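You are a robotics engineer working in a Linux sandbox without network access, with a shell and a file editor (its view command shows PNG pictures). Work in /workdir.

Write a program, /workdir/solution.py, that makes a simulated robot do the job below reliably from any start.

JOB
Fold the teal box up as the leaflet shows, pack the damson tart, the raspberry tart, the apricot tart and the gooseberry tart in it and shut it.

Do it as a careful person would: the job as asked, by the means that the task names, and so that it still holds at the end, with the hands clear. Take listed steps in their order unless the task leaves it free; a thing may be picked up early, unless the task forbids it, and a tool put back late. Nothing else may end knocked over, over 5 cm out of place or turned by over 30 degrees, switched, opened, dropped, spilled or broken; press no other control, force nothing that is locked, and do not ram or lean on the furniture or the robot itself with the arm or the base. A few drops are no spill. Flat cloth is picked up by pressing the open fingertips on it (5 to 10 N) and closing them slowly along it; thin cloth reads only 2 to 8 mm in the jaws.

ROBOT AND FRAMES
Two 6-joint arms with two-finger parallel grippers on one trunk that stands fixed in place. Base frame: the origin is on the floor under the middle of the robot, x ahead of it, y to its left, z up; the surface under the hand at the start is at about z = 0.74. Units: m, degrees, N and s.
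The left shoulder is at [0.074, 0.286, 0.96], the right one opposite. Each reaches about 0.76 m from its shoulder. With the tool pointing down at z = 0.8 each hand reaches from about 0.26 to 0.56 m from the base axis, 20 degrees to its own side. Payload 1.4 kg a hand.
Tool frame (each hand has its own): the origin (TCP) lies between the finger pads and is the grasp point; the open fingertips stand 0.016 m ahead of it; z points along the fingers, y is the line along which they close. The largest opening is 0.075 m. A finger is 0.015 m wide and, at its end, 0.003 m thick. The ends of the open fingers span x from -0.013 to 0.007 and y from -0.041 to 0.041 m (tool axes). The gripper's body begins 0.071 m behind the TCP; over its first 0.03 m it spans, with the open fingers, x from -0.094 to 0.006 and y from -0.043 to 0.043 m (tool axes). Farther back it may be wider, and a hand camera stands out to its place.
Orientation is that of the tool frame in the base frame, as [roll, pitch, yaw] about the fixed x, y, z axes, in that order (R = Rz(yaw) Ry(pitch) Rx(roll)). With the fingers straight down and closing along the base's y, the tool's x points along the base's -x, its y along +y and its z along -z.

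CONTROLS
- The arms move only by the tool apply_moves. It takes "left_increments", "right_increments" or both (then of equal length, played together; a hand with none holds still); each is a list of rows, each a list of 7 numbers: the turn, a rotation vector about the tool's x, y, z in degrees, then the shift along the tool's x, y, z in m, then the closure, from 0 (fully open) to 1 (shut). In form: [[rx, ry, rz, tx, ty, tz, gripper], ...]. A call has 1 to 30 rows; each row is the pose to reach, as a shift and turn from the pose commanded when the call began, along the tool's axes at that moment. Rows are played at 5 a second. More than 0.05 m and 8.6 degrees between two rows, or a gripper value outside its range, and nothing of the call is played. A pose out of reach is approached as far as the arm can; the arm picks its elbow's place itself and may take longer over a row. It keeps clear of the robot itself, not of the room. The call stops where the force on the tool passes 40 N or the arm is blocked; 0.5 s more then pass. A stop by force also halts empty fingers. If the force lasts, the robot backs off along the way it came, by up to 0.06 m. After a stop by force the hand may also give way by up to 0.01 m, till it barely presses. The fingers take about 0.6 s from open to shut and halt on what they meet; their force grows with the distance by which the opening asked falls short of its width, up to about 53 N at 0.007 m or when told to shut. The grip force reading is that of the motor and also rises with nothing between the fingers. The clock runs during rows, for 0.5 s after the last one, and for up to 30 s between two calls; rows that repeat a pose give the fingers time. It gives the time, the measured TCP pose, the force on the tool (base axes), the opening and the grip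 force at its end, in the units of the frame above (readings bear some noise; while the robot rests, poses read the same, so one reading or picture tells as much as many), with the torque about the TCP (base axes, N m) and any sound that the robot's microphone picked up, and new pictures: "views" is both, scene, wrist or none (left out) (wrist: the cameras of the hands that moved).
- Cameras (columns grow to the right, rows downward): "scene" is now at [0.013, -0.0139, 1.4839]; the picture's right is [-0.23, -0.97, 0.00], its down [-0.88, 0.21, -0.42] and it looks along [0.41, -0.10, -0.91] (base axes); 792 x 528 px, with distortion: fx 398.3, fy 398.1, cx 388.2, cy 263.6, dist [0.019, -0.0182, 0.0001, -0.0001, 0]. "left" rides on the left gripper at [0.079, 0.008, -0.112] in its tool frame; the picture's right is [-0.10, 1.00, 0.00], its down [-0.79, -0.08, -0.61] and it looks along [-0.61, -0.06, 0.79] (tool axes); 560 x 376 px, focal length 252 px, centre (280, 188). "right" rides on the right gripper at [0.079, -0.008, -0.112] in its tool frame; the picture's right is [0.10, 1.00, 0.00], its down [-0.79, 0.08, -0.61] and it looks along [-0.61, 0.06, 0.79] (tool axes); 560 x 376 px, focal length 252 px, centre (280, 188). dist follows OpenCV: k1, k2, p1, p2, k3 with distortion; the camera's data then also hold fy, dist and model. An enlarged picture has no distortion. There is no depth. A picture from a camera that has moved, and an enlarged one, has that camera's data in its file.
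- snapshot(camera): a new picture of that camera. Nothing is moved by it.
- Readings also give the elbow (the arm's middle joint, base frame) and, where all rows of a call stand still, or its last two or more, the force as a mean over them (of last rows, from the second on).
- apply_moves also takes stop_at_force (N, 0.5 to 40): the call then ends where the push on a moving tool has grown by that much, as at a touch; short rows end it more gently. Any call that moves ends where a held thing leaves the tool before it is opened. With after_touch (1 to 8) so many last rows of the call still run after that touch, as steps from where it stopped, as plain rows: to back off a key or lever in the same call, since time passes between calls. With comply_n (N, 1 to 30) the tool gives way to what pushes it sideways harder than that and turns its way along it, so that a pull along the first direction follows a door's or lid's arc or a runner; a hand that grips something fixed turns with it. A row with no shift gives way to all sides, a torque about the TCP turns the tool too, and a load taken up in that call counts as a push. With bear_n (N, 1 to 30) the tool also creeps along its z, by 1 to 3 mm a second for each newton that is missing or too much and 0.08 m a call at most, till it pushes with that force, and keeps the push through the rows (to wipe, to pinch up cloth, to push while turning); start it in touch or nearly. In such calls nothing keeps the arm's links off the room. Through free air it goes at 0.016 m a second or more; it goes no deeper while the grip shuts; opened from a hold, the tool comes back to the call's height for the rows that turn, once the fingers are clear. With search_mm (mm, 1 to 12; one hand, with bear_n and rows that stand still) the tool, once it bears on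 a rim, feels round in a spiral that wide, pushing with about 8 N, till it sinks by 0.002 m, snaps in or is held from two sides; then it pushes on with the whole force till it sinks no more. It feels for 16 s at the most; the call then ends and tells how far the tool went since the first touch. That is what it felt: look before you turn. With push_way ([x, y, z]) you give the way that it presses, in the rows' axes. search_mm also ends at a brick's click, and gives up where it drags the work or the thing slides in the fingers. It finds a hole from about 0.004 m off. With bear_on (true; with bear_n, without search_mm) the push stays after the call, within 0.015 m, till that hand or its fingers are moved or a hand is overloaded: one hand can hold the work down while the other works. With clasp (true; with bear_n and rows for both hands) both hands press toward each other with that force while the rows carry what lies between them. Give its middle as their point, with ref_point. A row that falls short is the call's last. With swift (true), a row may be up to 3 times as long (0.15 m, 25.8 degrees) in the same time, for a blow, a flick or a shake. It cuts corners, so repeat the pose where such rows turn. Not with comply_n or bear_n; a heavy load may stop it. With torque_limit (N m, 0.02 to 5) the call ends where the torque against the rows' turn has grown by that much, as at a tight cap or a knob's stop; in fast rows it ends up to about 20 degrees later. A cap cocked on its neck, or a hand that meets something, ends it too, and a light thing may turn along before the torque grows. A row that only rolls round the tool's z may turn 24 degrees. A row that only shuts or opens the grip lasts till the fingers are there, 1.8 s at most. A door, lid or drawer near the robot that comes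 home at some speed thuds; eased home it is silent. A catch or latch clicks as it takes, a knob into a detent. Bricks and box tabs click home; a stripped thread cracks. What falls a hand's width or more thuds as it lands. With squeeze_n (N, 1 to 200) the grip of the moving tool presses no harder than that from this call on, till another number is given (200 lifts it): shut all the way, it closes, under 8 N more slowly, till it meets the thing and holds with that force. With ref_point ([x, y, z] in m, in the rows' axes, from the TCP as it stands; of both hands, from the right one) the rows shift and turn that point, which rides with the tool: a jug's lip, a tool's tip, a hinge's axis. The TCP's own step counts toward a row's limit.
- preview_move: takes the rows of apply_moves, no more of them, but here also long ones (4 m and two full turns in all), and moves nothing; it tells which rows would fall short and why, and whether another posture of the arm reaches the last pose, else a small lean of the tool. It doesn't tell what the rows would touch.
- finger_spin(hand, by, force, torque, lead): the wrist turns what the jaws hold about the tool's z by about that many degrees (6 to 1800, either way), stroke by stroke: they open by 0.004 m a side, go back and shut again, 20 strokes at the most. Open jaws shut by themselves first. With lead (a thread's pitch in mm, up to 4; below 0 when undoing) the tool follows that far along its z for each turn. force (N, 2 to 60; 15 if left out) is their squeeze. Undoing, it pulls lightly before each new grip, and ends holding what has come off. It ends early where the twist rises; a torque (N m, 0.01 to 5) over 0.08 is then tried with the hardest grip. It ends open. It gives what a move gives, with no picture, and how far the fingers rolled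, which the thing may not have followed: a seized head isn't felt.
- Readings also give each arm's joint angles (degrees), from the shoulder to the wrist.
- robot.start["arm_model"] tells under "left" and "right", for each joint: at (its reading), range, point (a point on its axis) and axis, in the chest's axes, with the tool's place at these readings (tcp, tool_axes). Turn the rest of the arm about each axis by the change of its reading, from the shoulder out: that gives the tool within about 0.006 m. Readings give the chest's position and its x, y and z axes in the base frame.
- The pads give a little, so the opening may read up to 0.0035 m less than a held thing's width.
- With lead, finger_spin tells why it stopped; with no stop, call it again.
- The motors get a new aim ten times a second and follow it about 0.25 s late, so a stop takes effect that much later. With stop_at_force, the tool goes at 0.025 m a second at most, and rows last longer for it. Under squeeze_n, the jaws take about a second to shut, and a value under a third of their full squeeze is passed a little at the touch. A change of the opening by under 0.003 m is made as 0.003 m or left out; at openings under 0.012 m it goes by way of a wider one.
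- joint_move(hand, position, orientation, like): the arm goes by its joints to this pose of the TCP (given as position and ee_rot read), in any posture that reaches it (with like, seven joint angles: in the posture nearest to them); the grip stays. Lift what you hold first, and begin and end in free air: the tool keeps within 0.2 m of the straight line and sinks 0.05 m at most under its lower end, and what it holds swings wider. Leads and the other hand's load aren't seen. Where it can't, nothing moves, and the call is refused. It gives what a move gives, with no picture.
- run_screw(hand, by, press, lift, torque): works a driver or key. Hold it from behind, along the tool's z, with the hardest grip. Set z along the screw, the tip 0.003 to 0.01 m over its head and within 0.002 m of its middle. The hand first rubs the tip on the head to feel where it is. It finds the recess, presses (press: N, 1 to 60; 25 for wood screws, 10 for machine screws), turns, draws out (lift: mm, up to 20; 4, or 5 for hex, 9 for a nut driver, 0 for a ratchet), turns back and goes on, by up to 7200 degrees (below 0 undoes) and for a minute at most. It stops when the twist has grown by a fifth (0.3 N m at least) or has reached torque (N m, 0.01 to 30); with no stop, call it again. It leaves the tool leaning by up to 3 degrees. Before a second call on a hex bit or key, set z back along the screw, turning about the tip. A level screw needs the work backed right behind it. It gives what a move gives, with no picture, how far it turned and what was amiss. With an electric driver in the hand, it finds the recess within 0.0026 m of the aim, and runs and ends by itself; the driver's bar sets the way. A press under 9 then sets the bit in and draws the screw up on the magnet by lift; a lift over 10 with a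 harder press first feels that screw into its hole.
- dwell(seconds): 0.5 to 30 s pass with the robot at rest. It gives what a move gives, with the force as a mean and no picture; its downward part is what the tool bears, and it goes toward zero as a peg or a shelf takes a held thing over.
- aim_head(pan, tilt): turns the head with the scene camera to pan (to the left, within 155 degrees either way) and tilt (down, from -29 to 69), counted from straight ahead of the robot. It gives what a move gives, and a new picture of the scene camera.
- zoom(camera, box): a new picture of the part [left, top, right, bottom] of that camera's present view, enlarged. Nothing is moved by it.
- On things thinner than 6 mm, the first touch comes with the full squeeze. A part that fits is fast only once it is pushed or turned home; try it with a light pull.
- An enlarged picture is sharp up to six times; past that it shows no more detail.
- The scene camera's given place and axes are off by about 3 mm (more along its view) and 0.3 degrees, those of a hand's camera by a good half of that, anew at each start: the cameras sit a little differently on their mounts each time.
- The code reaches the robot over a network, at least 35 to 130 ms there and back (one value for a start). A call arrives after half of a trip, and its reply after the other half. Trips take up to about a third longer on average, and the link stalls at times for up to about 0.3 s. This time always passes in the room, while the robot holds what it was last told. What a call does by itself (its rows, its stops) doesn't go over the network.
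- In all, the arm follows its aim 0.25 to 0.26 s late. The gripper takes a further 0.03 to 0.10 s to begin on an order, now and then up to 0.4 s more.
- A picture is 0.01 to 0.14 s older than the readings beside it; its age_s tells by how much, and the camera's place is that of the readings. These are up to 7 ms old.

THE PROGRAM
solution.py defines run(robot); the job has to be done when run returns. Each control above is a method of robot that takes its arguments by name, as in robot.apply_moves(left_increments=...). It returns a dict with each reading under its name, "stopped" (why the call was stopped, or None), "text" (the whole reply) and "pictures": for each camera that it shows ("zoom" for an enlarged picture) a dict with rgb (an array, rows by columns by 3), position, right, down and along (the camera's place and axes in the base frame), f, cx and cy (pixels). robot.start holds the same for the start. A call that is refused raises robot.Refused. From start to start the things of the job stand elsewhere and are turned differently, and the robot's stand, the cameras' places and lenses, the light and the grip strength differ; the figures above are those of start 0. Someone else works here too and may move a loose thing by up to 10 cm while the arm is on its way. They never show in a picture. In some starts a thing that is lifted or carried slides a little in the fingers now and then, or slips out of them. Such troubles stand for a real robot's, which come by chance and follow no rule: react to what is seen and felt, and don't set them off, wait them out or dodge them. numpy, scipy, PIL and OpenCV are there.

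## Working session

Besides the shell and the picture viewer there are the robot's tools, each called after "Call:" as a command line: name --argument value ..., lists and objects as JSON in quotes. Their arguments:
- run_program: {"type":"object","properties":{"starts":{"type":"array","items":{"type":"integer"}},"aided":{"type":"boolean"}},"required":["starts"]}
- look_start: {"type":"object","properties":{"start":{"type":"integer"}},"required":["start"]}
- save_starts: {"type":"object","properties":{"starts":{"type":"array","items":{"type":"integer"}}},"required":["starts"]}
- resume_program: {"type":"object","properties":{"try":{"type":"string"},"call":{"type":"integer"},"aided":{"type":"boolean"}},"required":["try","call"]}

Start 0 reads:
clock: 0.0
left_position: [0.2692, 0.0502, 0.9518]
left_ee_rot: [179.9, 0.2, 179.9]
left_force: [-1.6, 0.6, -0.9]
left_wrist_torque: [0.02, 0.02, -0.02]
left_opening: 0.075
left_gripper_force: 0.0
left_joint angles: [44.7, 18.5, 0.0, 89.4, 72.0, 90.2, 44.6]
left_elbow: [0.134, 0.2271, 1.2101]
right_position: [0.3278, -0.3136, 1.0196]
right_ee_rot: [179.7, 0.0, -179.8]
right_force: [-1.0, 0.4, 0.0]
right_wrist_torque: [0.04, 0.01, -0.01]
right_opening: 0.075
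right_gripper_force: 0.0
right_joint angles: [-2.6, 9.3, 0.0, 85.4, 85.2, 89.7, -2.9]
right_elbow: [0.123, -0.3029, 1.2202]
chest position: [0.0, 0.0001, 0.9601]
chest axes: [[1.0, 0.0, 0.0], [0.0, 1.0, 0.0], [0.0, 0.0, 1.0]]
head pan, tilt: [-13.3, 65.1]
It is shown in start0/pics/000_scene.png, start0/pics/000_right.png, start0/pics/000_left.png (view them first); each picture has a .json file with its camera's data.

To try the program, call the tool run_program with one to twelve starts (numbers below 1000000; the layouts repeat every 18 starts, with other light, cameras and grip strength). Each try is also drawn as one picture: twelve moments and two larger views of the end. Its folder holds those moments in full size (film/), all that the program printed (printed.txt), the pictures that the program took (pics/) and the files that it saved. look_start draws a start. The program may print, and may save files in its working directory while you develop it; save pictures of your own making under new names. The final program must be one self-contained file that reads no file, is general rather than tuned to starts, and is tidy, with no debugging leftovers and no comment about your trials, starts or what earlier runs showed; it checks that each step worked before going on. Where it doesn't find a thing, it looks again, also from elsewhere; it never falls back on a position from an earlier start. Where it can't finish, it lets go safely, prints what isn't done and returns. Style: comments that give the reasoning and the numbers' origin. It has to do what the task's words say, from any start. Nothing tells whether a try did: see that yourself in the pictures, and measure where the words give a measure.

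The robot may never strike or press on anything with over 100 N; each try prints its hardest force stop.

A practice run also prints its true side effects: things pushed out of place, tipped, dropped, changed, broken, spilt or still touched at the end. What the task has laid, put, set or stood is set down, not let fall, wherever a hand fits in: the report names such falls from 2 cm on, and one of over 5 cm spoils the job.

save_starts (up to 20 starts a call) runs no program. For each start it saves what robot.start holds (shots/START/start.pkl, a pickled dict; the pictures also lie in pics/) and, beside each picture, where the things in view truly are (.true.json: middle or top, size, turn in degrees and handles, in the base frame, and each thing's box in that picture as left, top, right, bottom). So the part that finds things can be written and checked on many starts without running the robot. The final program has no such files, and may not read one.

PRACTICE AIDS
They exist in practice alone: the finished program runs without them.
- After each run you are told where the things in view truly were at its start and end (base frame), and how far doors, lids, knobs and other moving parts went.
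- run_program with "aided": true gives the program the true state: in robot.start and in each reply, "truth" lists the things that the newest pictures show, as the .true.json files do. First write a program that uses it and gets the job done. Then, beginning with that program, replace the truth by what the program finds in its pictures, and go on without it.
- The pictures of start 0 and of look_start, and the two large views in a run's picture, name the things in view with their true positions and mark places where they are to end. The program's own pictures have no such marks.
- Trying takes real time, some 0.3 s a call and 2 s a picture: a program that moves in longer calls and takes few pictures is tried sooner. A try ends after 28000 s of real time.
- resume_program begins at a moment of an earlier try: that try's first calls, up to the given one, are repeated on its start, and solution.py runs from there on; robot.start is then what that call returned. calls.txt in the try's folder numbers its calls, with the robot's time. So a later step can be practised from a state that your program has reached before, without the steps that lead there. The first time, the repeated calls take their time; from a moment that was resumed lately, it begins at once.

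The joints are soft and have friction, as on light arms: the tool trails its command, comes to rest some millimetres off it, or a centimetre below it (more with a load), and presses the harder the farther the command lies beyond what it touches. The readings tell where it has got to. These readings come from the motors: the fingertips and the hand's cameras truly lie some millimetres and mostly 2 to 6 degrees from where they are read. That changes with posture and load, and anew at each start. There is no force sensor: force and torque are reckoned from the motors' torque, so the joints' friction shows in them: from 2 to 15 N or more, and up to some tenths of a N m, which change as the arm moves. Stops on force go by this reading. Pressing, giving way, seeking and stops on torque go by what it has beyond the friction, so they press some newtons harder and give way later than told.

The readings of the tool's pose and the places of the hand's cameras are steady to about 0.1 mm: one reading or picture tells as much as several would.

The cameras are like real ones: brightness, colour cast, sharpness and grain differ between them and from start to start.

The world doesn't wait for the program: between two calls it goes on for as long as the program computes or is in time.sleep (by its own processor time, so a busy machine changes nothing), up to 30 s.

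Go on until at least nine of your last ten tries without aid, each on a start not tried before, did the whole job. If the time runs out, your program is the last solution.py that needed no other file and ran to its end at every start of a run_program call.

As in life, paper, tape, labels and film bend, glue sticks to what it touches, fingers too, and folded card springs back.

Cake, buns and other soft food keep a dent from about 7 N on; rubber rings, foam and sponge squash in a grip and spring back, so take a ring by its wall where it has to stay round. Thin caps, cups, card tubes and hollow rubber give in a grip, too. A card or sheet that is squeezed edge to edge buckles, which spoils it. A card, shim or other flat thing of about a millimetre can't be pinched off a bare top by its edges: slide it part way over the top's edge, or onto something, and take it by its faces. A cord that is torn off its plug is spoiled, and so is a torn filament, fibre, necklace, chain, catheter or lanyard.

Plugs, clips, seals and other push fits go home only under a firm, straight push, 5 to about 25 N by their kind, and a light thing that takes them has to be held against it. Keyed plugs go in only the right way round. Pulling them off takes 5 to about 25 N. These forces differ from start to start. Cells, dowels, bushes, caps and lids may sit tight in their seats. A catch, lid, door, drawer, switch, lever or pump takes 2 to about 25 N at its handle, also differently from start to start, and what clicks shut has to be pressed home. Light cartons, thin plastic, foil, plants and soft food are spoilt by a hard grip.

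```bash
cd /workdir; ls -laR . | head -50; cat start0/pics/*.json; nproc; python3 -V
```

```text
.:
total 16
drwxr-xr-x  4 agent agent 4096 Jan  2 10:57 .
drwxr-xr-x 22 root  root  4096 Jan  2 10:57 ..
drwxr-xr-x  2 agent agent 4096 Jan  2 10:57 pics
drwxr-xr-x  3 agent agent 4096 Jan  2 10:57 start0

./pics:
total 8
drwxr-xr-x 2 agent agent 4096 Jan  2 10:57 .
drwxr-xr-x 4 agent agent 4096 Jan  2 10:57 ..

./start0:
total 12
drwxr-xr-x 3 agent agent 4096 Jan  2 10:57 .
drwxr-xr-x 4 agent agent 4096 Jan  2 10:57 ..
drwxr-xr-x 2 agent agent 4096 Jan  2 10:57 pics

./start0/pics:
total 1100
drwxr-xr-x 2 agent agent   4096 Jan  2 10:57 .
drwxr-xr-x 3 agent agent   4096 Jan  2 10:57 ..
-rw-r--r-- 1 agent agent    197 Jan  1  1970 000_left.json
-rw-r--r-- 1 agent agent 293795 Jan  1  1970 000_left.png
-rw-r--r-- 1 agent agent    199 Jan  1  1970 000_right.json
-rw-r--r-- 1 agent agent 276578 Jan  1  1970 000_right.png
-rw-r--r-- 1 agent agent    276 Jan  1  1970 000_scene.json
-rw-r--r-- 1 agent agent 531850 Jan  1  1970 000_scene.png
{"position": [0.1889, 0.0561, 1.0632], "right": [0.0999, 0.995, 0.0039], "down": [0.7845, -0.0812, 0.6148], "along": [0.612, -0.0583, -0.7887], "f": 251.7, "cx": 280.0, "cy": 188.0, "age_s": 0.038}{"position": [0.2505, -0.3233, 1.1322], "right": [-0.1008, 0.9949, 0.0068], "down": [0.7869, 0.0755, 0.6124], "along": [0.6087, 0.0671, -0.7906], "f": 251.7, "cx": 280.0, "cy": 188.0, "age_s": 0.034}{"position": [0.013, -0.0139, 1.4839], "right": [-0.2296, -0.9733, 0.0], "down": [-0.8828, 0.2082, -0.4211], "along": [0.4098, -0.0967, -0.907], "f": 398.3, "cx": 388.2, "cy": 263.6, "fy": 398.1, "dist": [0.019, -0.0182, 0.0001, -0.0001, 0], "model": "radial", "age_s": 0.024}2
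Python 3.13.15
```

View /workdir/start0/pics/000_scene.png

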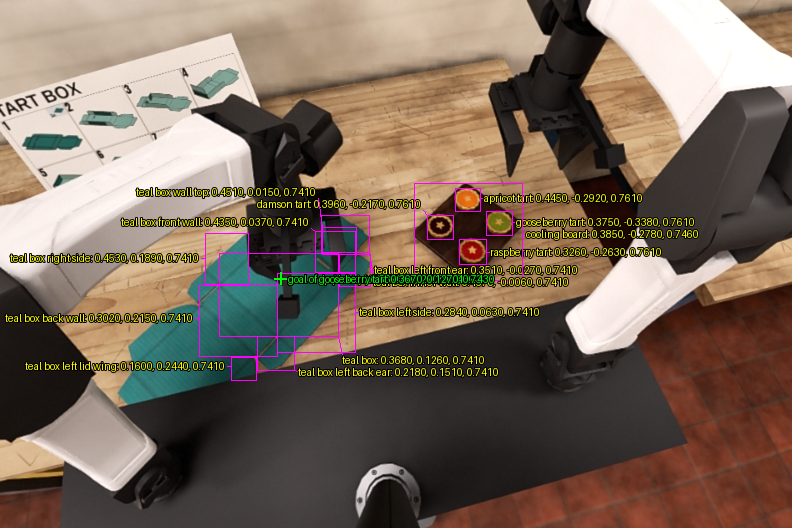

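View /workdir/start0/pics/000_right.png

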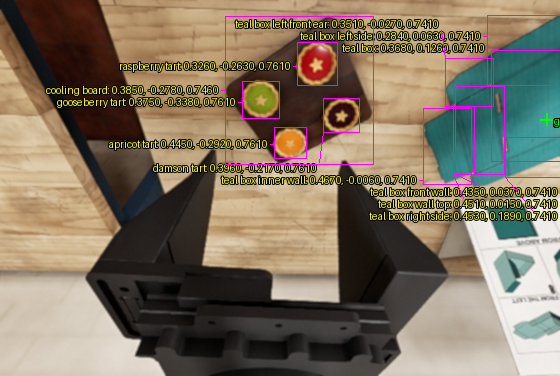

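View /workdir/start0/pics/000_left.png

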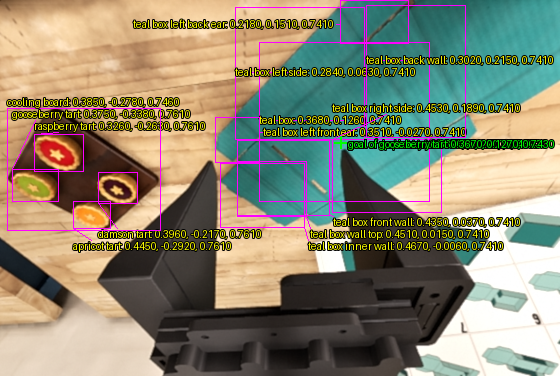

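Call:
save_starts --starts '[0,1,2,3,4,5,6,7,8,9,10,11,12,13,14,15,16,17]'

```text
shots/0: start.pkl, pics/000_scene.true.json, pics/000_right.true.json, pics/000_left.true.json
shots/1: start.pkl, pics/000_scene.true.json, pics/000_right.true.json, pics/000_left.true.json
shots/2: start.pkl, pics/000_scene.true.json, pics/000_right.true.json, pics/000_left.true.json
shots/3: start.pkl, pics/000_scene.true.json, pics/000_right.true.json, pics/000_left.true.json
shots/4: start.pkl, pics/000_scene.true.json, pics/000_right.true.json, pics/000_left.true.json
shots/5: start.pkl, pics/000_scene.true.json, pics/000_right.true.json, pics/000_left.true.json
shots/6: start.pkl, pics/000_scene.true.json, pics/000_right.true.json, pics/000_left.true.json
shots/7: start.pkl, pics/000_scene.true.json, pics/000_right.true.json, pics/000_left.true.json
shots/8: start.pkl, pics/000_scene.true.json, pics/000_right.true.json, pics/000_left.true.json
shots/9: start.pkl, pics/000_scene.true.json, pics/000_right.true.json, pics/000_left.true.json
shots/10: start.pkl, pics/000_scene.true.json, pics/000_right.true.json, pics/000_left.true.json
shots/11: start.pkl, pics/000_scene.true.json, pics/000_right.true.json, pics/000_left.true.json
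shots/12: start.pkl, pics/000_scene.true.json, pics/000_right.true.json, pics/000_left.true.json
shots/13: start.pkl, pics/000_scene.true.json, pics/000_right.true.json, pics/000_left.true.json
shots/14: start.pkl, pics/000_scene.true.json, pics/000_right.true.json, pics/000_left.true.json
shots/15: start.pkl, pics/000_scene.true.json, pics/000_right.true.json, pics/000_left.true.json
shots/16: start.pkl, pics/000_scene.true.json, pics/000_right.true.json, pics/000_left.true.json
shots/17: start.pkl, pics/000_scene.true.json, pics/000_right.true.json, pics/000_left.true.json
```

```bash
cd /workdir; ls -R shots | head -40; cat shots/0/pics/*scene.true.json; free -g; pip list 2>/dev/null
```

```text
shots:
0
1
10
11
12
13
14
15
16
17
2
3
4
5
6
7
8
9

shots/0:
pics
start.pkl

shots/0/pics:
000_left.json
000_left.png
000_left.true.json
000_right.json
000_right.png
000_right.true.json
000_scene.json
000_scene.png
000_scene.true.json

shots/1:
pics
start.pkl

shots/1/pics:
{"time_s": 0.0, "things": [{"name": "teal box", "centre": [0.368, 0.126, 0.741], "size": [0.163, 0.173, 0.003], "yaw": 37.0, "tilt": 0, "foot_top_z": [0.74, 0.743], "box": [219, 253, 338, 336]}, {"name": "damson tart", "centre": [0.396, -0.217, 0.761], "size": [0.052, 0.051, 0.018], "yaw": -147.0, "tilt": 0, "foot_top_z": [0.752, 0.77], "box": [427, 215, 453, 239]}, {"name": "teal box inside", "top": [0.367, 0.127, 0.743], "size": [0.136, 0.136], "yaw": 37.0}, {"name": "raspberry tart", "centre": [0.326, -0.263, 0.761], "size": [0.052, 0.051, 0.018], "yaw": -124.0, "tilt": 0, "foot_top_z": [0.752, 0.77], "box": [459, 239, 486, 264]}, {"name": "apricot tart", "centre": [0.445, -0.292, 0.761], "size": [0.052, 0.051, 0.018], "yaw": -101.0, "tilt": 0, "foot_top_z": [0.752, 0.77], "box": [455, 188, 480, 211]},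 {"name": "gooseberry tart", "centre": [0.375, -0.338, 0.761], "size": [0.052, 0.051, 0.018], "yaw": -78.0, "tilt": 0, "foot_top_z": [0.752, 0.77], "box": [486, 211, 512, 235]}, {"name": "teal box left side", "centre": [0.284, 0.063, 0.741], "moves": "turns", "axis": [-0.6, 0.8, 0.0], "pivot": [0.303, 0.077, 0.741], "now": 0.0, "shut_open": [90.0, 0.0], "box": [277, 273, 355, 352]}, {"name": "teal box left front ear", "centre": [0.351, -0.027, 0.741], "handles": [[0.372, -0.04, 0.741]], "moves": "turns", "axis": [-0.8, -0.6, 0.0], "pivot": [0.333, -0.004, 0.741], "now": -0.0, "shut_open": [90.0, 0.0], "box": [339, 254, 370, 286]}, {"name": "teal box left back ear", "centre": [0.218, 0.151, 0.741], "handles": [[0.213, 0.173, 0.741]], "moves": "turns", "axis": [0.8, 0.6, 0.0], "pivot": [0.233, 0.129, 0.741], "now": 0.0, "shut_open": [90.0, 0.0], "box": [257, 336, 294, 370]}, {"name": "teal box front wall", "centre": [0.435, 0.037, 0.741], "moves": "turns", "axis": [-0.8, -0.6, 0.0], "pivot": [0.42, 0.057, 0.741], "now": -0.0, "shut_open": [90.0, 0.0], "box": [315, 231, 355, 272]}, {"name": "teal box back wall", "centre": [0.302, 0.215, 0.741], "moves": "turns", "axis": [0.8, 0.6, 0.0], "pivot": [0.316, 0.195, 0.741], "now": -0.0, "shut_open": [90.0, 0.0], "box": [199, 285, 277, 356]}, {"name": "teal box wall top", "centre": [0.451, 0.015, 0.741], "moves": "turns", "axis": [-0.8, -0.6, 0.0], "pivot": [0.449, 0.018, 0.741], "now": -0.0, "shut_open": [90.0, 0.0], "box": [322, 227, 356, 254]}, {"name": "cooling board", "centre": [0.385, -0.278, 0.746], "size": [0.16, 0.18, 0.012], "yaw": -147.0, "tilt": 0, "foot_top_z": [0.74, 0.752], "box": [414, 183, 522, 280]}, {"name": "teal box inner wall", "centre": [0.467, -0.006, 0.741], "handles": [[0.476, -0.019, 0.741]], "moves": "turns",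 "axis": [-0.8, -0.6, 0.0], "pivot": [0.453, 0.013, 0.741], "now": 0.0, "shut_open": [90.0, 0.0], "box": [321, 215, 369, 252]}, {"name": "teal box left lid wing", "centre": [0.16, 0.244, 0.741], "handles": [[0.143, 0.245, 0.741]], "moves": "turns", "axis": [-0.6, 0.8, 0.0], "pivot": [0.177, 0.253, 0.741], "now": 0.0, "shut_open": [90.0, 0.0], "box": [231, 357, 256, 380]}, {"name": "teal box right side", "centre": [0.453, 0.189, 0.741], "moves": "turns", "axis": [0.6, -0.8, 0.0], "pivot": [0.433, 0.175, 0.741], "now": 0.0, "shut_open": [90.0, 0.0], "box": [205, 233, 248, 284]}]}               total        used        free      shared  buff/cache   available
Mem:               3           0           3           0           0           3
Swap:              0           0           0
```

```bash
cd /workdir; cat > /tmp/a.py <<'E'
import pickle,json,numpy as np,cv2,glob
s=pickle.load(open('shots/0/start.pkl','rb'))
for k,v in s.items():
    if k=='pictures': print({c:{a:(b.shape if a=='rgb' else b) for a,b in p.items()} for c,p in v.items()})
    else: print(k,v)
ims=[]
for i in range(18):
    th={}
    for f in glob.glob(f'shots/{i}/pics/*.true.json'):
        for t in json.load(open(f))['things']: th[t['name']]=t
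    s=pickle.load(open(f'shots/{i}/start.pkl','rb'))
    print(i,[ (n,t.get('centre',t.get('top')),t.get('size'),t.get('yaw')) for n,t in th.items() if n in('teal box','teal box inside','cooling board','damson tart')], [n for n in th if 'teal' not in n and 'tart' not in n])
    ims.append(cv2.imread(f'shots/{i}/pics/000_scene.png'))
for k in range(3):
    cv2.imwrite(f'/tmp/m{k}.png',np.vstack([np.hstack(ims[6*k+2*j:6*k+2*j+2]) for j in range(3)]))
E
python3 /tmp/a.py
```

```text
stopped None
text clock: 0.0
left_position: [0.2692, 0.0502, 0.9518]
left_ee_rot: [179.9, 0.2, 179.9]
left_force: [-1.6, 0.6, -0.9]
left_wrist_torque: [0.02, 0.02, -0.02]
left_opening: 0.075
left_gripper_force: 0.0
left_joint angles: [44.7, 18.5, 0.0, 89.4, 72.0, 90.2, 44.6]
left_elbow: [0.134, 0.2271, 1.2101]
right_position: [0.3278, -0.3136, 1.0196]
right_ee_rot: [179.7, 0.0, -179.8]
right_force: [-1.0, 0.4, 0.0]
right_wrist_torque: [0.04, 0.01, -0.01]
right_opening: 0.075
right_gripper_force: 0.0
right_joint angles: [-2.6, 9.3, 0.0, 85.4, 85.2, 89.7, -2.9]
right_elbow: [0.123, -0.3029, 1.2202]
chest position: [0.0, 0.0001, 0.9601]
chest axes: [[1.0, 0.0, 0.0], [0.0, 1.0, 0.0], [0.0, 0.0, 1.0]]
head pan, tilt: [-13.3, 65.1]
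clock 0.0
left_position [0.2692, 0.0502, 0.9518]
left_ee_rot [179.9, 0.2, 179.9]
left_force [-1.6, 0.6, -0.9]
left_wrist_torque [0.02, 0.02, -0.02]
left_opening 0.075
left_gripper_force 0.0
left_joint angles [44.7, 18.5, 0.0, 89.4, 72.0, 90.2, 44.6]
left_elbow [0.134, 0.2271, 1.2101]
right_position [0.3278, -0.3136, 1.0196]
right_ee_rot [179.7, 0.0, -179.8]
right_force [-1.0, 0.4, 0.0]
right_wrist_torque [0.04, 0.01, -0.01]
right_opening 0.075
right_gripper_force 0.0
right_joint angles [-2.6, 9.3, 0.0, 85.4, 85.2, 89.7, -2.9]
right_elbow [0.123, -0.3029, 1.2202]
chest position [0.0, 0.0001, 0.9601]
chest axes [[1.0, 0.0, 0.0], [0.0, 1.0, 0.0], [0.0, 0.0, 1.0]]
head pan, tilt [-13.3, 65.1]
{'scene': {'position': array([ 0.013 , -0.0139,  1.4839]), 'right': array([-0.2296, -0.9733,  0.    ]), 'down': array([-0.8828,  0.2082, -0.4211]), 'along': array([ 0.4098, -0.0967, -0.907 ]), 'f': 398.3, 'cx': 388.2, 'cy': 263.6, 'fy': 398.1, 'dist': array([ 0.019 , -0.0182,  0.0001, -0.0001,  0.    ]), 'model': 'radial', 'age_s': 0.024, 'rgb': (528, 792, 3)}, 'right': {'position': array([ 0.2505, -0.3233,  1.1322]), 'right': array([-0.1008,  0.9949,  0.0068]), 'down': array([0.7869, 0.0755, 0.6124]), 'along': array([ 0.6087,  0.0671, -0.7906]), 'f': 251.7, 'cx': 280.0, 'cy': 188.0, 'age_s': 0.034, 'rgb': (376, 560, 3)}, 'left': {'position': array([0.1889, 0.0561, 1.0632]), 'right': array([0.0999, 0.995 , 0.0039]), 'down': array([ 0.7845, -0.0812,  0.6148]), 'along': array([ 0.612 , -0.0583, -0.7887]), 'f': 251.7, 'cx': 280.0, 'cy': 188.0, 'age_s': 0.038, 'rgb': (376, 560, 3)}}
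arm_model {'left': {'at': [44.73, 18.51, 0.0, 89.37, 72.03, 90.23, 44.64], 'range': [[-148.0, 173.0], [-88.0, 118.0], [0.0, 0.0], [2.0, 175.0], [-88.0, 88.0], [2.0, 178.0], [-118.0, 118.0]], 'point': [[0.06, 0.3, -0.0409], [0.0742, 0.2859, 0.0], [0.0742, 0.2859, 0.0], [0.1337, 0.2269, 0.2503], [0.3125, 0.0499, 0.2323], [0.3406, 0.022, 0.1583], [0.3127, 0.0498, 0.123]], 'axis': [[0.0, 0.0, -1.0], [0.7038, 0.7104, 0.0], [0.0, 0.0, 0.0], [0.7038, 0.7104, 0.0], [0.7038, 0.7104, 0.0], [0.7104, -0.7038, 0.0018], [-0.0041, -0.0016, 1.0]], 'slides': [False, False, False, False, False, False, False], 'tcp': [0.2692, 0.0501, -0.0082], 'tool_axes': [[-1.0, 0.0017, -0.0041], [0.0016, 1.0, 0.0016], [0.0041, 0.0016, -1.0]]}, 'right': {'at': [-2.62, 9.35, 0.0, 85.41, 85.25, 89.72, -2.85], 'range': [[-148.0, 173.0], [-88.0, 118.0], [0.0, 0.0], [2.0, 175.0], [-88.0, 88.0], [2.0, 178.0], [-118.0, 118.0]], 'point': [[0.06, -0.3, -0.0409], [0.08, -0.3009, 0.0], [0.08, -0.3009, 0.0], [0.1228, -0.3028, 0.2605], [0.3717, -0.3142, 0.3], [0.4111, -0.3161, 0.2259], [0.3717, -0.3141, 0.1907]], 'axis': [[0.0, 0.0, 1.0], [0.0457, 0.999, 0.0], [0.0, 0.0, 0.0], [0.0457, 0.999, 0.0], [0.0457, 0.999, 0.0], [-0.999, 0.0457, 0.0001], [0.0001, 0.0049, -1.0]], 'slides': [False, False, False, False, False, False, False], 'tcp': [0.3277, -0.3136, 0.0596], 'tool_axes': [[-1.0, -0.004, -0.0001], [-0.004, 1.0, 0.0049], [0.0001, 0.0049, -1.0]]}}
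0 [('teal box', [0.368, 0.126, 0.741], [0.163, 0.173, 0.003], 37.0), ('damson tart', [0.396, -0.217, 0.761], [0.052, 0.051, 0.018], -147.0), ('teal box inside', [0.367, 0.127, 0.743], [0.136, 0.136], 37.0), ('cooling board', [0.385, -0.278, 0.746], [0.16, 0.18, 0.012], -147.0)] ['cooling board']
1 [('teal box', [0.476, 0.154, 0.741], [0.163, 0.173, 0.003], -13.0), ('damson tart', [0.311, -0.085, 0.761], [0.052, 0.051, 0.018], -101.0), ('teal box inside', [0.476, 0.156, 0.743], [0.136, 0.136], -13.0), ('cooling board', [0.347, -0.135, 0.746], [0.16, 0.18, 0.012], -101.0)] ['cooling board']
2 [('teal box', [0.435, 0.058, 0.741], [0.163, 0.173, 0.003], 6.0), ('damson tart', [0.435, -0.321, 0.761], [0.052, 0.051, 0.018], -39.0), ('teal box inside', [0.435, 0.06, 0.743], [0.136, 0.136], 6.0), ('cooling board', [0.496, -0.312, 0.746], [0.16, 0.18, 0.012], -39.0)] ['cooling board']
3 [('teal box', [0.518, 0.296, 0.741], [0.163, 0.173, 0.003], -12.0), ('damson tart', [0.489, -0.148, 0.761], [0.052, 0.051, 0.018], 27.0), ('teal box inside', [0.518, 0.298, 0.743], [0.136, 0.136], -12.0), ('cooling board', [0.507, -0.089, 0.746], [0.16, 0.18, 0.012], 27.0)] ['cooling board']
4 [('teal box', [0.325, 0.297, 0.741], [0.163, 0.173, 0.003], 14.0), ('damson tart', [0.512, -0.078, 0.761], [0.052, 0.051, 0.018], -174.0), ('teal box inside', [0.324, 0.298, 0.743], [0.136, 0.136], 14.0), ('cooling board', [0.475, -0.127, 0.746], [0.16, 0.18, 0.012], -174.0)] ['cooling board']
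5 [('teal box', [0.426, 0.081, 0.741], [0.163, 0.173, 0.003], -25.0), ('damson tart', [0.359, -0.348, 0.761], [0.052, 0.051, 0.018], 38.0), ('teal box inside', [0.427, 0.083, 0.743], [0.136, 0.136], -25.0), ('cooling board', [0.364, -0.286, 0.746], [0.16, 0.18, 0.012], 38.0)] ['cooling board']
6 [('teal box', [0.347, 0.221, 0.741], [0.163, 0.173, 0.003], -36.0), ('damson tart', [0.572, -0.27, 0.761], [0.052, 0.051, 0.018], 91.0), ('teal box inside', [0.348, 0.222, 0.743], [0.136, 0.136], -36.0)] []
7 [('teal box', [0.488, 0.114, 0.741], [0.163, 0.173, 0.003], -16.0), ('damson tart', [0.429, -0.376, 0.761], [0.052, 0.051, 0.018], 12.0), ('teal box inside', [0.489, 0.116, 0.743], [0.136, 0.136], -16.0), ('cooling board', [0.46, -0.323, 0.746], [0.16, 0.18, 0.012], 12.0)] ['cooling board']
8 [('teal box', [0.388, 0.035, 0.741], [0.163, 0.173, 0.003], -2.0), ('damson tart', [0.526, -0.325, 0.761], [0.052, 0.051, 0.018], -32.0), ('teal box inside', [0.388, 0.037, 0.743], [0.136, 0.136], -2.0)] []
9 [('teal box', [0.341, 0.189, 0.741], [0.163, 0.173, 0.003], 35.0), ('damson tart', [0.388, -0.19, 0.761], [0.052, 0.051, 0.018], -64.0), ('teal box inside', [0.34, 0.191, 0.743], [0.136, 0.136], 35.0), ('cooling board', [0.446, -0.209, 0.746], [0.16, 0.18, 0.012], -64.0)] ['cooling board']
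10 [('teal box', [0.314, 0.326, 0.741], [0.163, 0.173, 0.003], 19.0), ('damson tart', [0.358, -0.183, 0.761], [0.052, 0.051, 0.018], -18.0), ('teal box inside', [0.314, 0.327, 0.743], [0.136, 0.136], 19.0), ('cooling board', [0.412, -0.154, 0.746], [0.16, 0.18, 0.012], -18.0)] ['cooling board']
11 [('teal box', [0.344, 0.268, 0.741], [0.163, 0.173, 0.003], -15.0), ('damson tart', [0.503, -0.049, 0.761], [0.052, 0.051, 0.018], -169.0), ('teal box inside', [0.344, 0.27, 0.743], [0.136, 0.136], -15.0)] []
12 [('teal box', [0.434, 0.338, 0.741], [0.163, 0.173, 0.003], -5.0), ('damson tart', [0.392, 0.015, 0.761], [0.052, 0.051, 0.018], -149.0), ('teal box inside', [0.434, 0.34, 0.743], [0.136, 0.136], -5.0), ('cooling board', [0.379, -0.045, 0.746], [0.16, 0.18, 0.012], -149.0)] ['cooling board']
13 [('teal box', [0.408, 0.082, 0.741], [0.163, 0.173, 0.003], 13.0), ('damson tart', [0.442, -0.299, 0.761], [0.052, 0.051, 0.018], 137.0), ('teal box inside', [0.408, 0.083, 0.743], [0.136, 0.136], 13.0), ('cooling board', [0.38, -0.303, 0.746], [0.16, 0.18, 0.012], 137.0)] ['cooling board']
14 [('teal box', [0.468, 0.136, 0.741], [0.163, 0.173, 0.003], -23.0), ('damson tart', [0.483, -0.315, 0.761], [0.052, 0.051, 0.018], 43.0), ('teal box inside', [0.469, 0.138, 0.743], [0.136, 0.136], -23.0)] []
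15 [('teal box', [0.328, 0.156, 0.741], [0.163, 0.173, 0.003], -5.0), ('damson tart', [0.567, -0.119, 0.761], [0.052, 0.051, 0.018], 84.0), ('teal box inside', [0.328, 0.157, 0.743], [0.136, 0.136], -5.0)] []
16 [('teal box', [0.35, 0.087, 0.741], [0.163, 0.173, 0.003], 52.0), ('damson tart', [0.505, -0.209, 0.761], [0.052, 0.051, 0.018], 157.0), ('teal box inside', [0.349, 0.088, 0.743], [0.136, 0.136], 52.0)] []
17 [('teal box', [0.463, 0.248, 0.741], [0.163, 0.173, 0.003], 17.0), ('damson tart', [0.386, -0.218, 0.761], [0.052, 0.051, 0.018], 28.0), ('teal box inside', [0.463, 0.249, 0.743], [0.136, 0.136], 17.0)] []
```

View /tmp/m0.png

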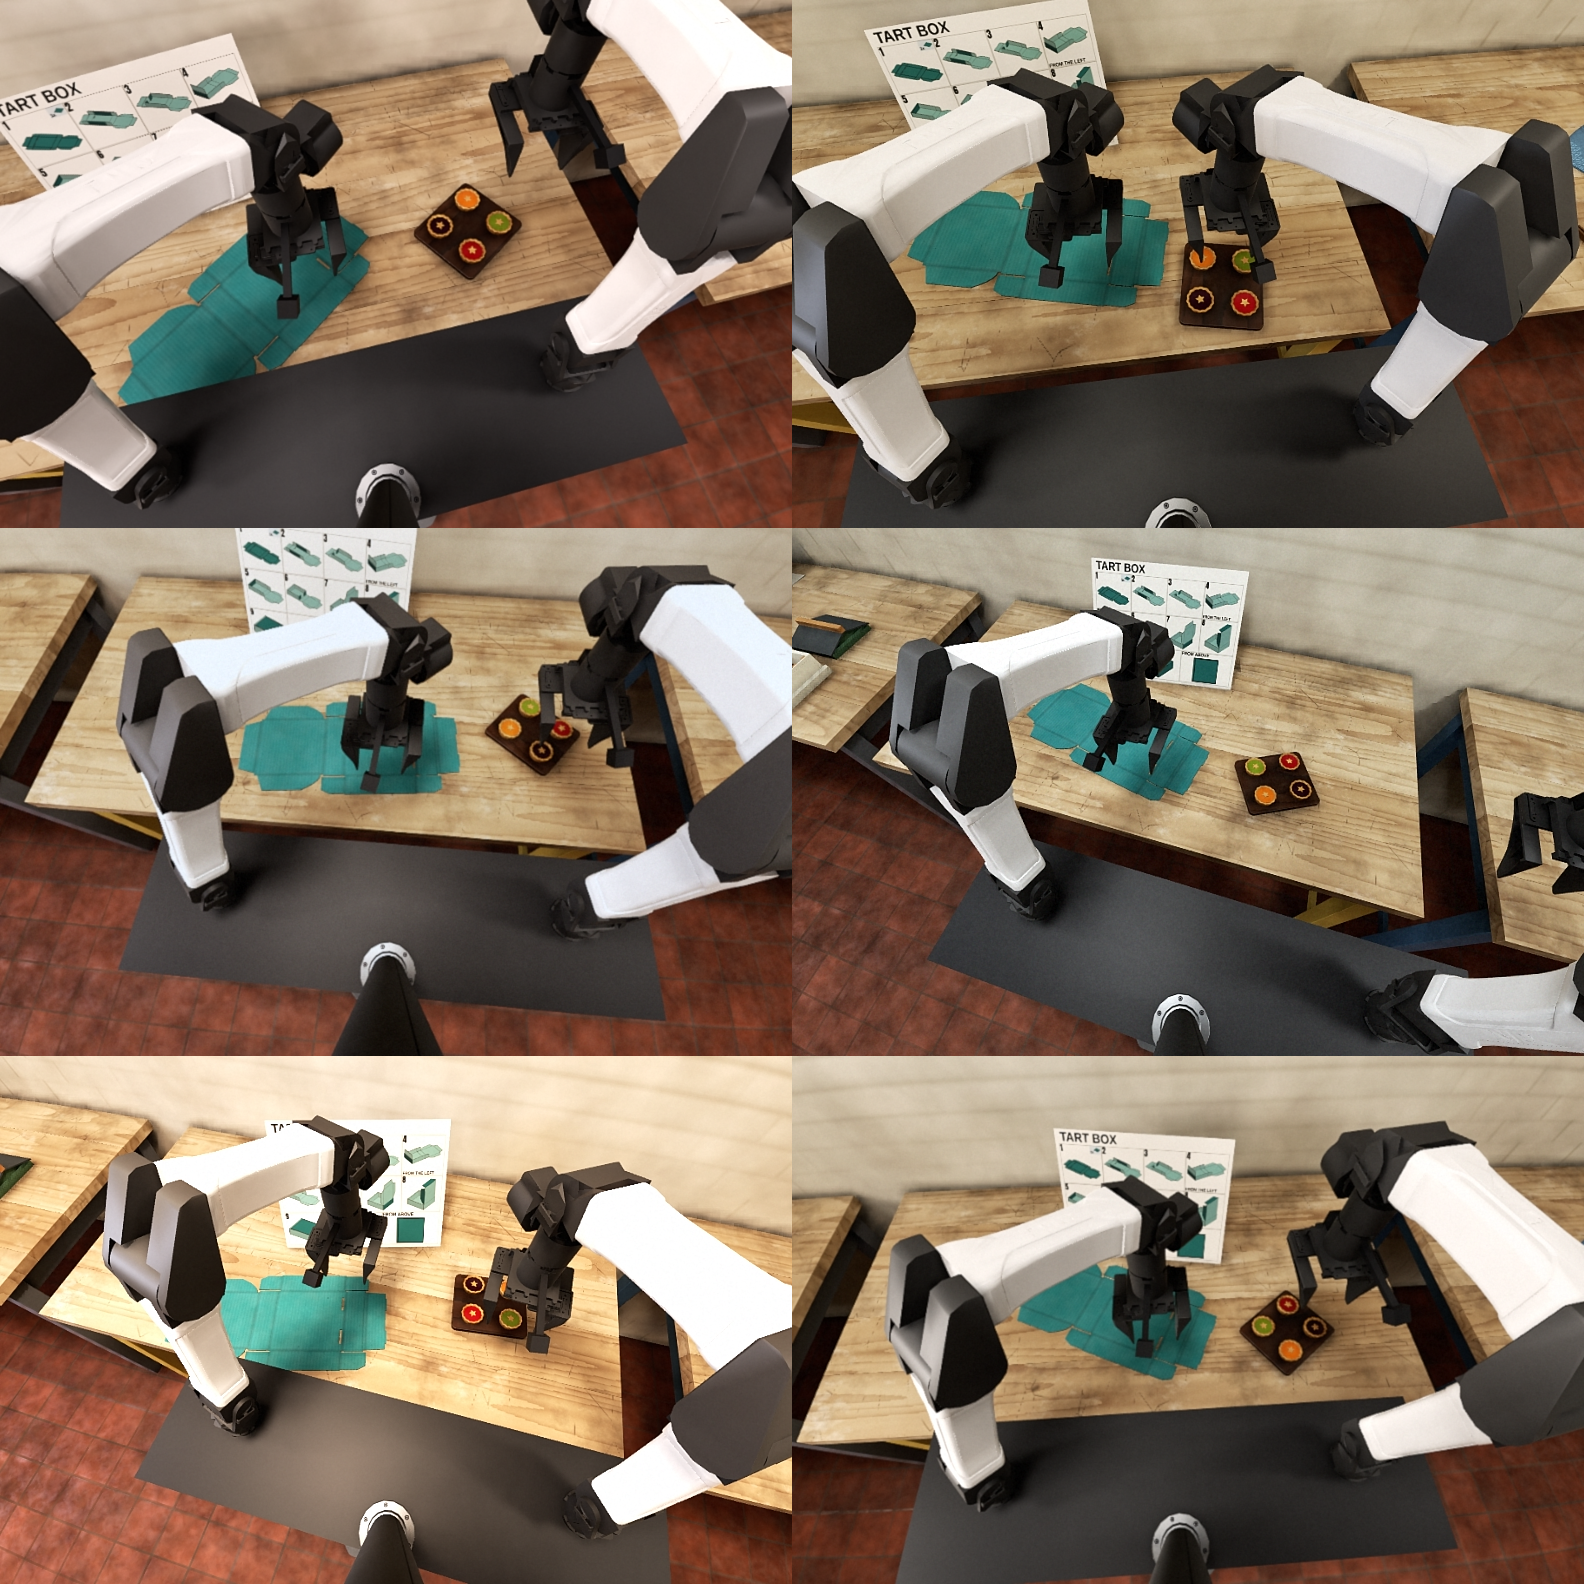

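```bash
cd /workdir; cat > solution.py <<'E'
import numpy as np, cv2, json
def run(robot):
    s=robot.start
    print(s.get('truth'))
    r=robot.joint_move(hand='left',position=[0.15,0.62,1.05],orientation=[180,0,-120])
    print(r['text'])
    r=robot.joint_move(hand='right',position=[0.2,-0.55,1.05],orientation=[180,0,130])
    print(r['text'])
    r=robot.aim_head(pan=12,tilt=45)
    print(r['text'])
    print(r.get('truth'))
    for box in ([250,80,550,280],[250,80,400,180],[400,80,550,180],[250,180,400,280],[400,180,550,280]):
        r=robot.zoom(camera='scene',box=box)
    print(r['text'],{k:(v.shape if k=='rgb' else v) for k,v in r['pictures']['zoom'].items()})
    r=robot.aim_head(pan=20,tilt=60)
    print(r.get('truth'))
    r=robot.zoom(camera='scene',box=[200,150,560,390])
E
```

```text
(no output)
```

Call:
run_program --starts '[2]' --aided true

```text
start 2: the program crashed; ended at 0 s after 1 calls; force stops 0; side effects: none; picture: runs/002_start2/film.png
truly, at the start (base frame, m): teal box middle [0.435, 0.058, 0.741], turned 6.0 degrees; damson tart middle [0.435, -0.321, 0.761], turned -39.0 degrees; teal box inside top [0.435, 0.06, 0.743], turned 6.0 degrees; raspberry tart middle [0.501, -0.374, 0.761], turned -16.0 degrees; apricot tart middle [0.492, -0.251, 0.761], turned 7.0 degrees; gooseberry tart middle [0.557, -0.304, 0.761], turned 30.0 degrees; teal box left side middle [0.33, 0.048, 0.741], turned to 0.0 degrees (shut 90.0, open 0.0); teal box left front ear middle [0.341, -0.064, 0.741], turned to -0.0 degrees (shut 90.0, open 0.0); teal box left back ear middle [0.319, 0.158, 0.741], turned to 0.0 degrees (shut 90.0, open 0.0); teal box front wall middle [0.446, -0.052, 0.741], turned to -0.0 degrees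 (shut 90.0, open 0.0); teal box back wall middle [0.424, 0.169, 0.741], turned to -0.0 degrees (shut 90.0, open 0.0); cooling board middle [0.496, -0.312, 0.746], turned -39.0 degrees; teal box wall top middle [0.448, -0.079, 0.741], turned to -0.0 degrees (shut 90.0, open 0.0); teal box inner wall middle [0.451, -0.106, 0.741], turned to 0.0 degrees (shut 90.0, open 0.0); teal box left lid wing middle [0.319, 0.268, 0.741], turned to 0.0 degrees (shut 90.0, open 0.0); teal box right side middle [0.54, 0.069, 0.741], turned to 0.0 degrees (shut 90.0, open 0.0)
truly, at the end (base frame, m): teal box middle [0.435, 0.058, 0.741], turned 6.0 degrees; damson tart middle [0.435, -0.321, 0.761], turned -39.0 degrees; teal box inside top [0.435, 0.06, 0.743], turned 6.0 degrees; raspberry tart middle [0.501, -0.374, 0.761], turned -16.0 degrees; apricot tart middle [0.492, -0.251, 0.761], turned 7.0 degrees; gooseberry tart middle [0.557, -0.304, 0.761], turned 30.0 degrees; teal box left side middle [0.33, 0.048, 0.741], turned to 0.0 degrees (shut 90.0, open 0.0); teal box left front ear middle [0.341, -0.064, 0.741], turned to -0.0 degrees (shut 90.0, open 0.0); teal box left back ear middle [0.319, 0.158, 0.741], turned to 0.0 degrees (shut 90.0, open 0.0); teal box front wall middle [0.446, -0.052, 0.741], turned to -0.0 degrees (shut 90.0, open 0.0); teal box back wall middle [0.424, 0.169, 0.741], turned to -0.0 degrees (shut 90.0, open 0.0); cooling board middle [0.496, -0.312, 0.746], turned -39.0 degrees; teal box wall top middle [0.448, -0.079, 0.741], turned to -0.0 degrees (shut 90.0, open 0.0); teal box inner wall middle [0.451, -0.106, 0.741], turned to 0.0 degrees (shut 90.0, open 0.0); teal box left lid wing middle [0.319, 0.268, 0.741], turned to 0.0 degrees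 (shut 90.0, open 0.0); teal box right side middle [0.54, 0.069, 0.741], turned to 0.0 degrees (shut 90.0, open 0.0)
truly, parts that move: teal box left side turns from 90 (shut) to 0 (open) degrees: 0 at the start, 0 to 0 on the way, 0 at the end; teal box left front ear turns from 90 (shut) to 0 (open) degrees: -0 at the start, -0 to -0 on the way, -0 at the end; teal box left back ear turns from 90 (shut) to 0 (open) degrees: 0 at the start, 0 to 0 on the way, 0 at the end; teal box front wall turns from 90 (shut) to 0 (open) degrees: -0 at the start, -0 to -0 on the way, -0 at the end; teal box back wall turns from 90 (shut) to 0 (open) degrees: -0 at the start, -0 to -0 on the way, -0 at the end; teal box wall top turns from 90 (shut) to 0 (open) degrees: -0 at the start, -0 to -0 on the way, -0 at the end; teal box inner wall turns from 90 (shut) to 0 (open) degrees: 0 at the start, 0 to 0 on the way, 0 at the end; teal box left lid wing turns from 90 (shut) to 0 (open) degrees: 0 at the start, 0 to 0 on the way, 0 at the end
.33, 0.048, 0.741], 'moves': 'turns', 'axis': [-0.1, 1.0, 0.0], 'pivot': [0.354, 0.051, 0.741], 'now': 0.0, 'shut_open': [90.0, 0.0]}, {'name': 'teal box left front ear', 'centre': [0.341, -0.064, 0.741], 'handles': [[0.353, -0.085, 0.741]], 'moves': 'turns', 'axis': [-1.0, -0.1, 0.0], 'pivot': [0.337, -0.035, 0.741], 'now': -0.0, 'shut_open': [90.0, 0.0]}, {'name': 'teal box left back ear', 'centre': [0.319, 0.158, 0.741], 'handles': [[0.327, 0.179, 0.741]], 'moves': 'turns', 'axis': [1.0, 0.1, 0.0], 'pivot': [0.321, 0.131, 0.741], 'now': 0.0, 'shut_open': [90.0, 0.0]}, {'name': 'teal box front wall', 'centre': [0.446, -0.052, 0.741], 'moves': 'turns', 'axis': [-1.0, -0.1, 0.0], 'pivot': [0.443, -0.028, 0.741], 'now': -0.0, 'shut_open': [90.0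, 0.0]}, {'name': 'teal box back wall', 'centre': [0.424, 0.169, 0.741], 'moves': 'turns', 'axis': [1.0, 0.1, 0.0], 'pivot': [0.426, 0.145, 0.741], 'now': -0.0, 'shut_open': [90.0, 0.0]}, {'name': 'cooling board', 'centre': [0.496, -0.312, 0.746], 'size': [0.16, 0.18, 0.012], 'yaw': -39.0, 'tilt': 0, 'foot_top_z': [0.74, 0.752]}, {'name': 'teal box wall top', 'centre': [0.448, -0.079, 0.741], 'moves': 'turns', 'axis': [-1.0, -0.1, 0.0], 'pivot': [0.448, -0.076, 0.741], 'now': -0.0, 'shut_open': [90.0, 0.0]}, {'name': 'teal box inner wall', 'centre': [0.451, -0.106, 0.741], 'handles': [[0.452, -0.121, 0.741]], 'moves': 'turns', 'axis': [-1.0, -0.1, 0.0], 'pivot': [0.448, -0.082, 0.741], 'now': 0.0, 'shut_open': [90.0, 0.0]}, {'name': 'teal box left lid wing', 'centre': [0.319, 0.268, 0.741], 'handles': [[0.304, 0.277, 0.741]], 'moves': 'turns', 'axis': [-0.1, 1.0, 0.0], 'pivot': [0.337, 0.266, 0.741], 'now': 0.0, 'shut_open': [90.0, 0.0]}, {'name': 'teal box right side', 'centre': [0.54, 0.069, 0.741], 'moves': 'turns', 'axis': [0.1, -1.0, 0.0], 'pivot': [0.516, 0.066, 0.741], 'now': 0.0, 'shut_open': [90.0, 0.0]}]
Traceback (most recent call last):
  File "solution.py", line 5, in run
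    r=robot.joint_move(hand='left',position=[0.15,0.62,1.05],orientation=[180,0,-120])
Refused: it found no way there; nothing moved
```

```bash
cd /workdir; cat > solution.py <<'E'
import numpy as np, cv2, json
def run(robot):
    s=robot.start
    for hand,p,o in (('left',[0.15,0.55,1.0],[180,0,-140]),('right',[0.2,-0.5,1.0],[180,0,140])):
        try:
            r=robot.joint_move(hand=hand,position=p,orientation=o)
            print(r['text'])
        except robot.Refused as e: print(e)
    r=robot.aim_head(pan=12,tilt=45)
    print(r['text'])
    for box in ([250,80,550,280],[250,80,400,180],[400,80,550,180],[250,180,400,280],[400,180,550,280]):
        r=robot.zoom(camera='scene',box=box)
    print(r['text'],{k:(v.shape if k=='rgb' else v) for k,v in r['pictures']['zoom'].items()})
    r=robot.aim_head(pan=20,tilt=60)
    print(r.get('truth'))
    r=robot.zoom(camera='scene',box=[200,150,560,390])
E
```

```text
(no output)
```

Call:
run_program --starts '[2]' --aided true

```text
start 2: the program ran to its end; ended at 7 s after 10 calls; force stops 0; side effects: none; picture: runs/003_start2/film.png
truly, at the start (base frame, m): teal box middle [0.435, 0.058, 0.741], turned 6.0 degrees; damson tart middle [0.435, -0.321, 0.761], turned -39.0 degrees; teal box inside top [0.435, 0.06, 0.743], turned 6.0 degrees; raspberry tart middle [0.501, -0.374, 0.761], turned -16.0 degrees; apricot tart middle [0.492, -0.251, 0.761], turned 7.0 degrees; gooseberry tart middle [0.557, -0.304, 0.761], turned 30.0 degrees; teal box left side middle [0.33, 0.048, 0.741], turned to 0.0 degrees (shut 90.0, open 0.0); teal box left front ear middle [0.341, -0.064, 0.741], turned to -0.0 degrees (shut 90.0, open 0.0); teal box left back ear middle [0.319, 0.158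, 0.741], turned to 0.0 degrees (shut 90.0, open 0.0); teal box front wall middle [0.446, -0.052, 0.741], turned to -0.0 degrees (shut 90.0, open 0.0); teal box back wall middle [0.424, 0.169, 0.741], turned to -0.0 degrees (shut 90.0, open 0.0); cooling board middle [0.496, -0.312, 0.746], turned -39.0 degrees; teal box wall top middle [0.448, -0.079, 0.741], turned to -0.0 degrees (shut 90.0, open 0.0); teal box inner wall middle [0.451, -0.106, 0.741], turned to 0.0 degrees (shut 90.0, open 0.0); teal box left lid wing middle [0.319, 0.268, 0.741], turned to 0.0 degrees (shut 90.0, open 0.0); teal box right side middle [0.54, 0.069, 0.741], turned to 0.0 degrees (shut 90.0, open 0.0)
truly, at the end (base frame, m): teal box middle [0.435, 0.058, 0.741], turned 6.0 degrees; damson tart middle [0.435, -0.321, 0.761], turned -39.0 degrees; teal box inside top [0.435, 0.06, 0.743], turned 6.0 degrees; raspberry tart middle [0.501, -0.374, 0.761], turned -16.0 degrees; apricot tart middle [0.492, -0.251, 0.761], turned 7.0 degrees; gooseberry tart middle [0.557, -0.304, 0.761], turned 30.0 degrees; teal box lid flap middle [0.404, 0.374, 0.741], turned to 0.0 degrees (shut 90.0, open 0.0); teal box left lid wing middle [0.319, 0.268, 0.741], turned to 0.0 degrees (shut 90.0, open 0.0); cooling board middle [0.496, -0.312, 0.746], turned -39.0 degrees
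truly, parts that move: teal box left side turns from 90 (shut) to 0 (open) degrees: 0 at the start, 0 to 0 on the way, 0 at the end; teal box left front ear turns from 90 (shut) to 0 (open) degrees: -0 at the start, -0 to -0 on the way, -0 at the end; teal box left back ear turns from 90 (shut) to 0 (open) degrees: 0 at the start, 0 to 0 on the way, 0 at the end; teal box front wall turns from 90 (shut) to 0 (open) degrees: -0 at the start, -0 to -0 on the way, -0 at the end; teal box back wall turns from 90 (shut) to 0 (open) degrees: -0 at the start, -0 to -0 on the way, -0 at the end; teal box wall top turns from 90 (shut) to 0 (open) degrees: -0 at the start, -0 to -0 on the way, -0 at the end; teal box inner wall turns from 90 (shut) to 0 (open) degrees: 0 at the start, 0 to 0 on the way, 0 at the end; teal box left lid wing turns from 90 (shut) to 0 (open) degrees: 0 at the start, 0 to 0 on the way, 0 at the end
 -0.0001, 0.0], [0.0001, 1.0, 0.0], [0.0, 0.0, 1.0]]
head pan, tilt: [4.8, 67.8]
clock: 4.9
left_position: [0.1495, 0.5506, 0.9995]
left_ee_rot: [179.6, 0.0, -139.9]
left_force: [1.3, 4.8, 1.5]
left_wrist_torque: [0.01, 0.07, 0.02]
left_opening: 0.0749
left_gripper_force: 0.1
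left_joint angles: [-66.0, 7.1, 0.0, 92.6, 80.1, 90.4, -25.9]
left_elbow: [0.0808, 0.348, 1.2221]
right_position: [0.2006, -0.5018, 0.9994]
right_ee_rot: [-179.7, 0.4, 139.8]
right_force: [1.1, -2.1, 0.6]
right_wrist_torque: [-0.08, 0.0, -0.02]
right_opening: 0.0749
right_gripper_force: 0.1
right_joint angles: [-52.8, 3.3, 0.0, 96.8, 79.5, 90.2, -12.6]
right_elbow: [0.0811, -0.3279, 1.2239]
chest position: [-0.0001, -0.0001, 0.9599]
chest axes: [[1.0, 0.0, 0.0], [0.0, 1.0, 0.0], [0.0, 0.0, 1.0]]
head pan, tilt: [11.9, 44.9]
5.24 times; it has an f, cx and cy of its own {'position': array([0.0336, 0.0168, 1.5091]), 'right': array([ 0.2064, -0.9785,  0.    ]), 'down': array([-0.6908, -0.1457, -0.7083]), 'along': array([ 0.693 ,  0.1462, -0.706 ]), 'f': 1808.7, 'cx': -57.7, 'cy': 437.8, 'age_s': 0.036, 'rgb': (524, 792, 3)}
[{'name': 'teal box', 'centre': [0.435, 0.058, 0.741], 'size': [0.163, 0.173, 0.003], 'yaw': 6.0, 'tilt': 0, 'foot_top_z': [0.74, 0.743]}, {'name': 'damson tart', 'centre': [0.435, -0.321, 0.761], 'size': [0.052, 0.051, 0.018], 'yaw': -39.0, 'tilt': 0, 'foot_top_z': [0.752, 0.77]}, {'name': 'teal box inside', 'top': [0.435, 0.06, 0.743], 'size': [0.136, 0.136], 'yaw': 6.0}, {'name': 'raspberry tart', 'centre': [0.501, -0.374, 0.761], 'size': [0.052, 0.051, 0.018], 'yaw': -16.0, 'tilt': 0, 'foot_top_z': [0.752, 0.77]}, {'name': 'apricot tart', 'centre': [0.492, -0.251, 0.761], 'size': [0.052, 0.051, 0.018], 'yaw': 7.0, 'tilt': 0, 'foot_top_z': [0.752, 0.77]}, {'name': 'gooseberry tart', 'centre': [0.557, -0.304, 0.761], 'size': [0.052, 0.051, 0.018], 'yaw': 30.0, 'tilt': 0, 'foot_top_z': [0.752, 0.77]}, {'name': 'teal box lid flap', 'centre': [0.404, 0.374, 0.741], 'handles': [[0.403, 0.386, 0.741]], 'moves': 'turns', 'axis': [1.0, 0.1, 0.0], 'pivot': [0.406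, 0.355, 0.741], 'now': 0.0, 'shut_open': [90.0, 0.0]}, {'name': 'teal box left lid wing', 'centre': [0.319, 0.268, 0.741], 'handles': [[0.304, 0.277, 0.741]], 'moves': 'turns', 'axis': [-0.1, 1.0, 0.0], 'pivot': [0.337, 0.266, 0.741], 'now': 0.0, 'shut_open': [90.0, 0.0]}, {'name': 'cooling board', 'centre': [0.496, -0.312, 0.746], 'size': [0.16, 0.18, 0.012], 'yaw': -39.0, 'tilt': 0, 'foot_top_z': [0.74, 0.752]}]
```

```bash
cd /workdir; ls -R runs/003_start2; cat runs/003_start2/calls.txt
```

```text
runs/003_start2:
calls.txt
film
film.png
pics
printed.txt
solution.py

runs/003_start2/film:
00_0s.png
01_0s.png
02_5s.png
03_5s.png
04_5s.png
05_5s.png
06_7s.png
07_7s.png
08_7s.png
09_7s.png
10_7s.png
11_7s.png

runs/003_start2/pics:
000_left.json
000_left.png
000_right.json
000_right.png
000_scene.json
000_scene.png
003_scene.json
003_scene.png
004_zoom.json
004_zoom.png
005_zoom.json
005_zoom.png
006_zoom.json
006_zoom.png
007_zoom.json
007_zoom.png
008_zoom.json
008_zoom.png
009_scene.json
009_scene.png
010_zoom.json
010_zoom.png
1 2.1 s joint_move
2 3.5 s joint_move
3 4.9 s aim_head
4 5.1 s zoom
5 5.2 s zoom
6 5.3 s zoom
7 5.5 s zoom
8 5.6 s zoom
9 7.0 s aim_head
10 7.1 s zoom
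```

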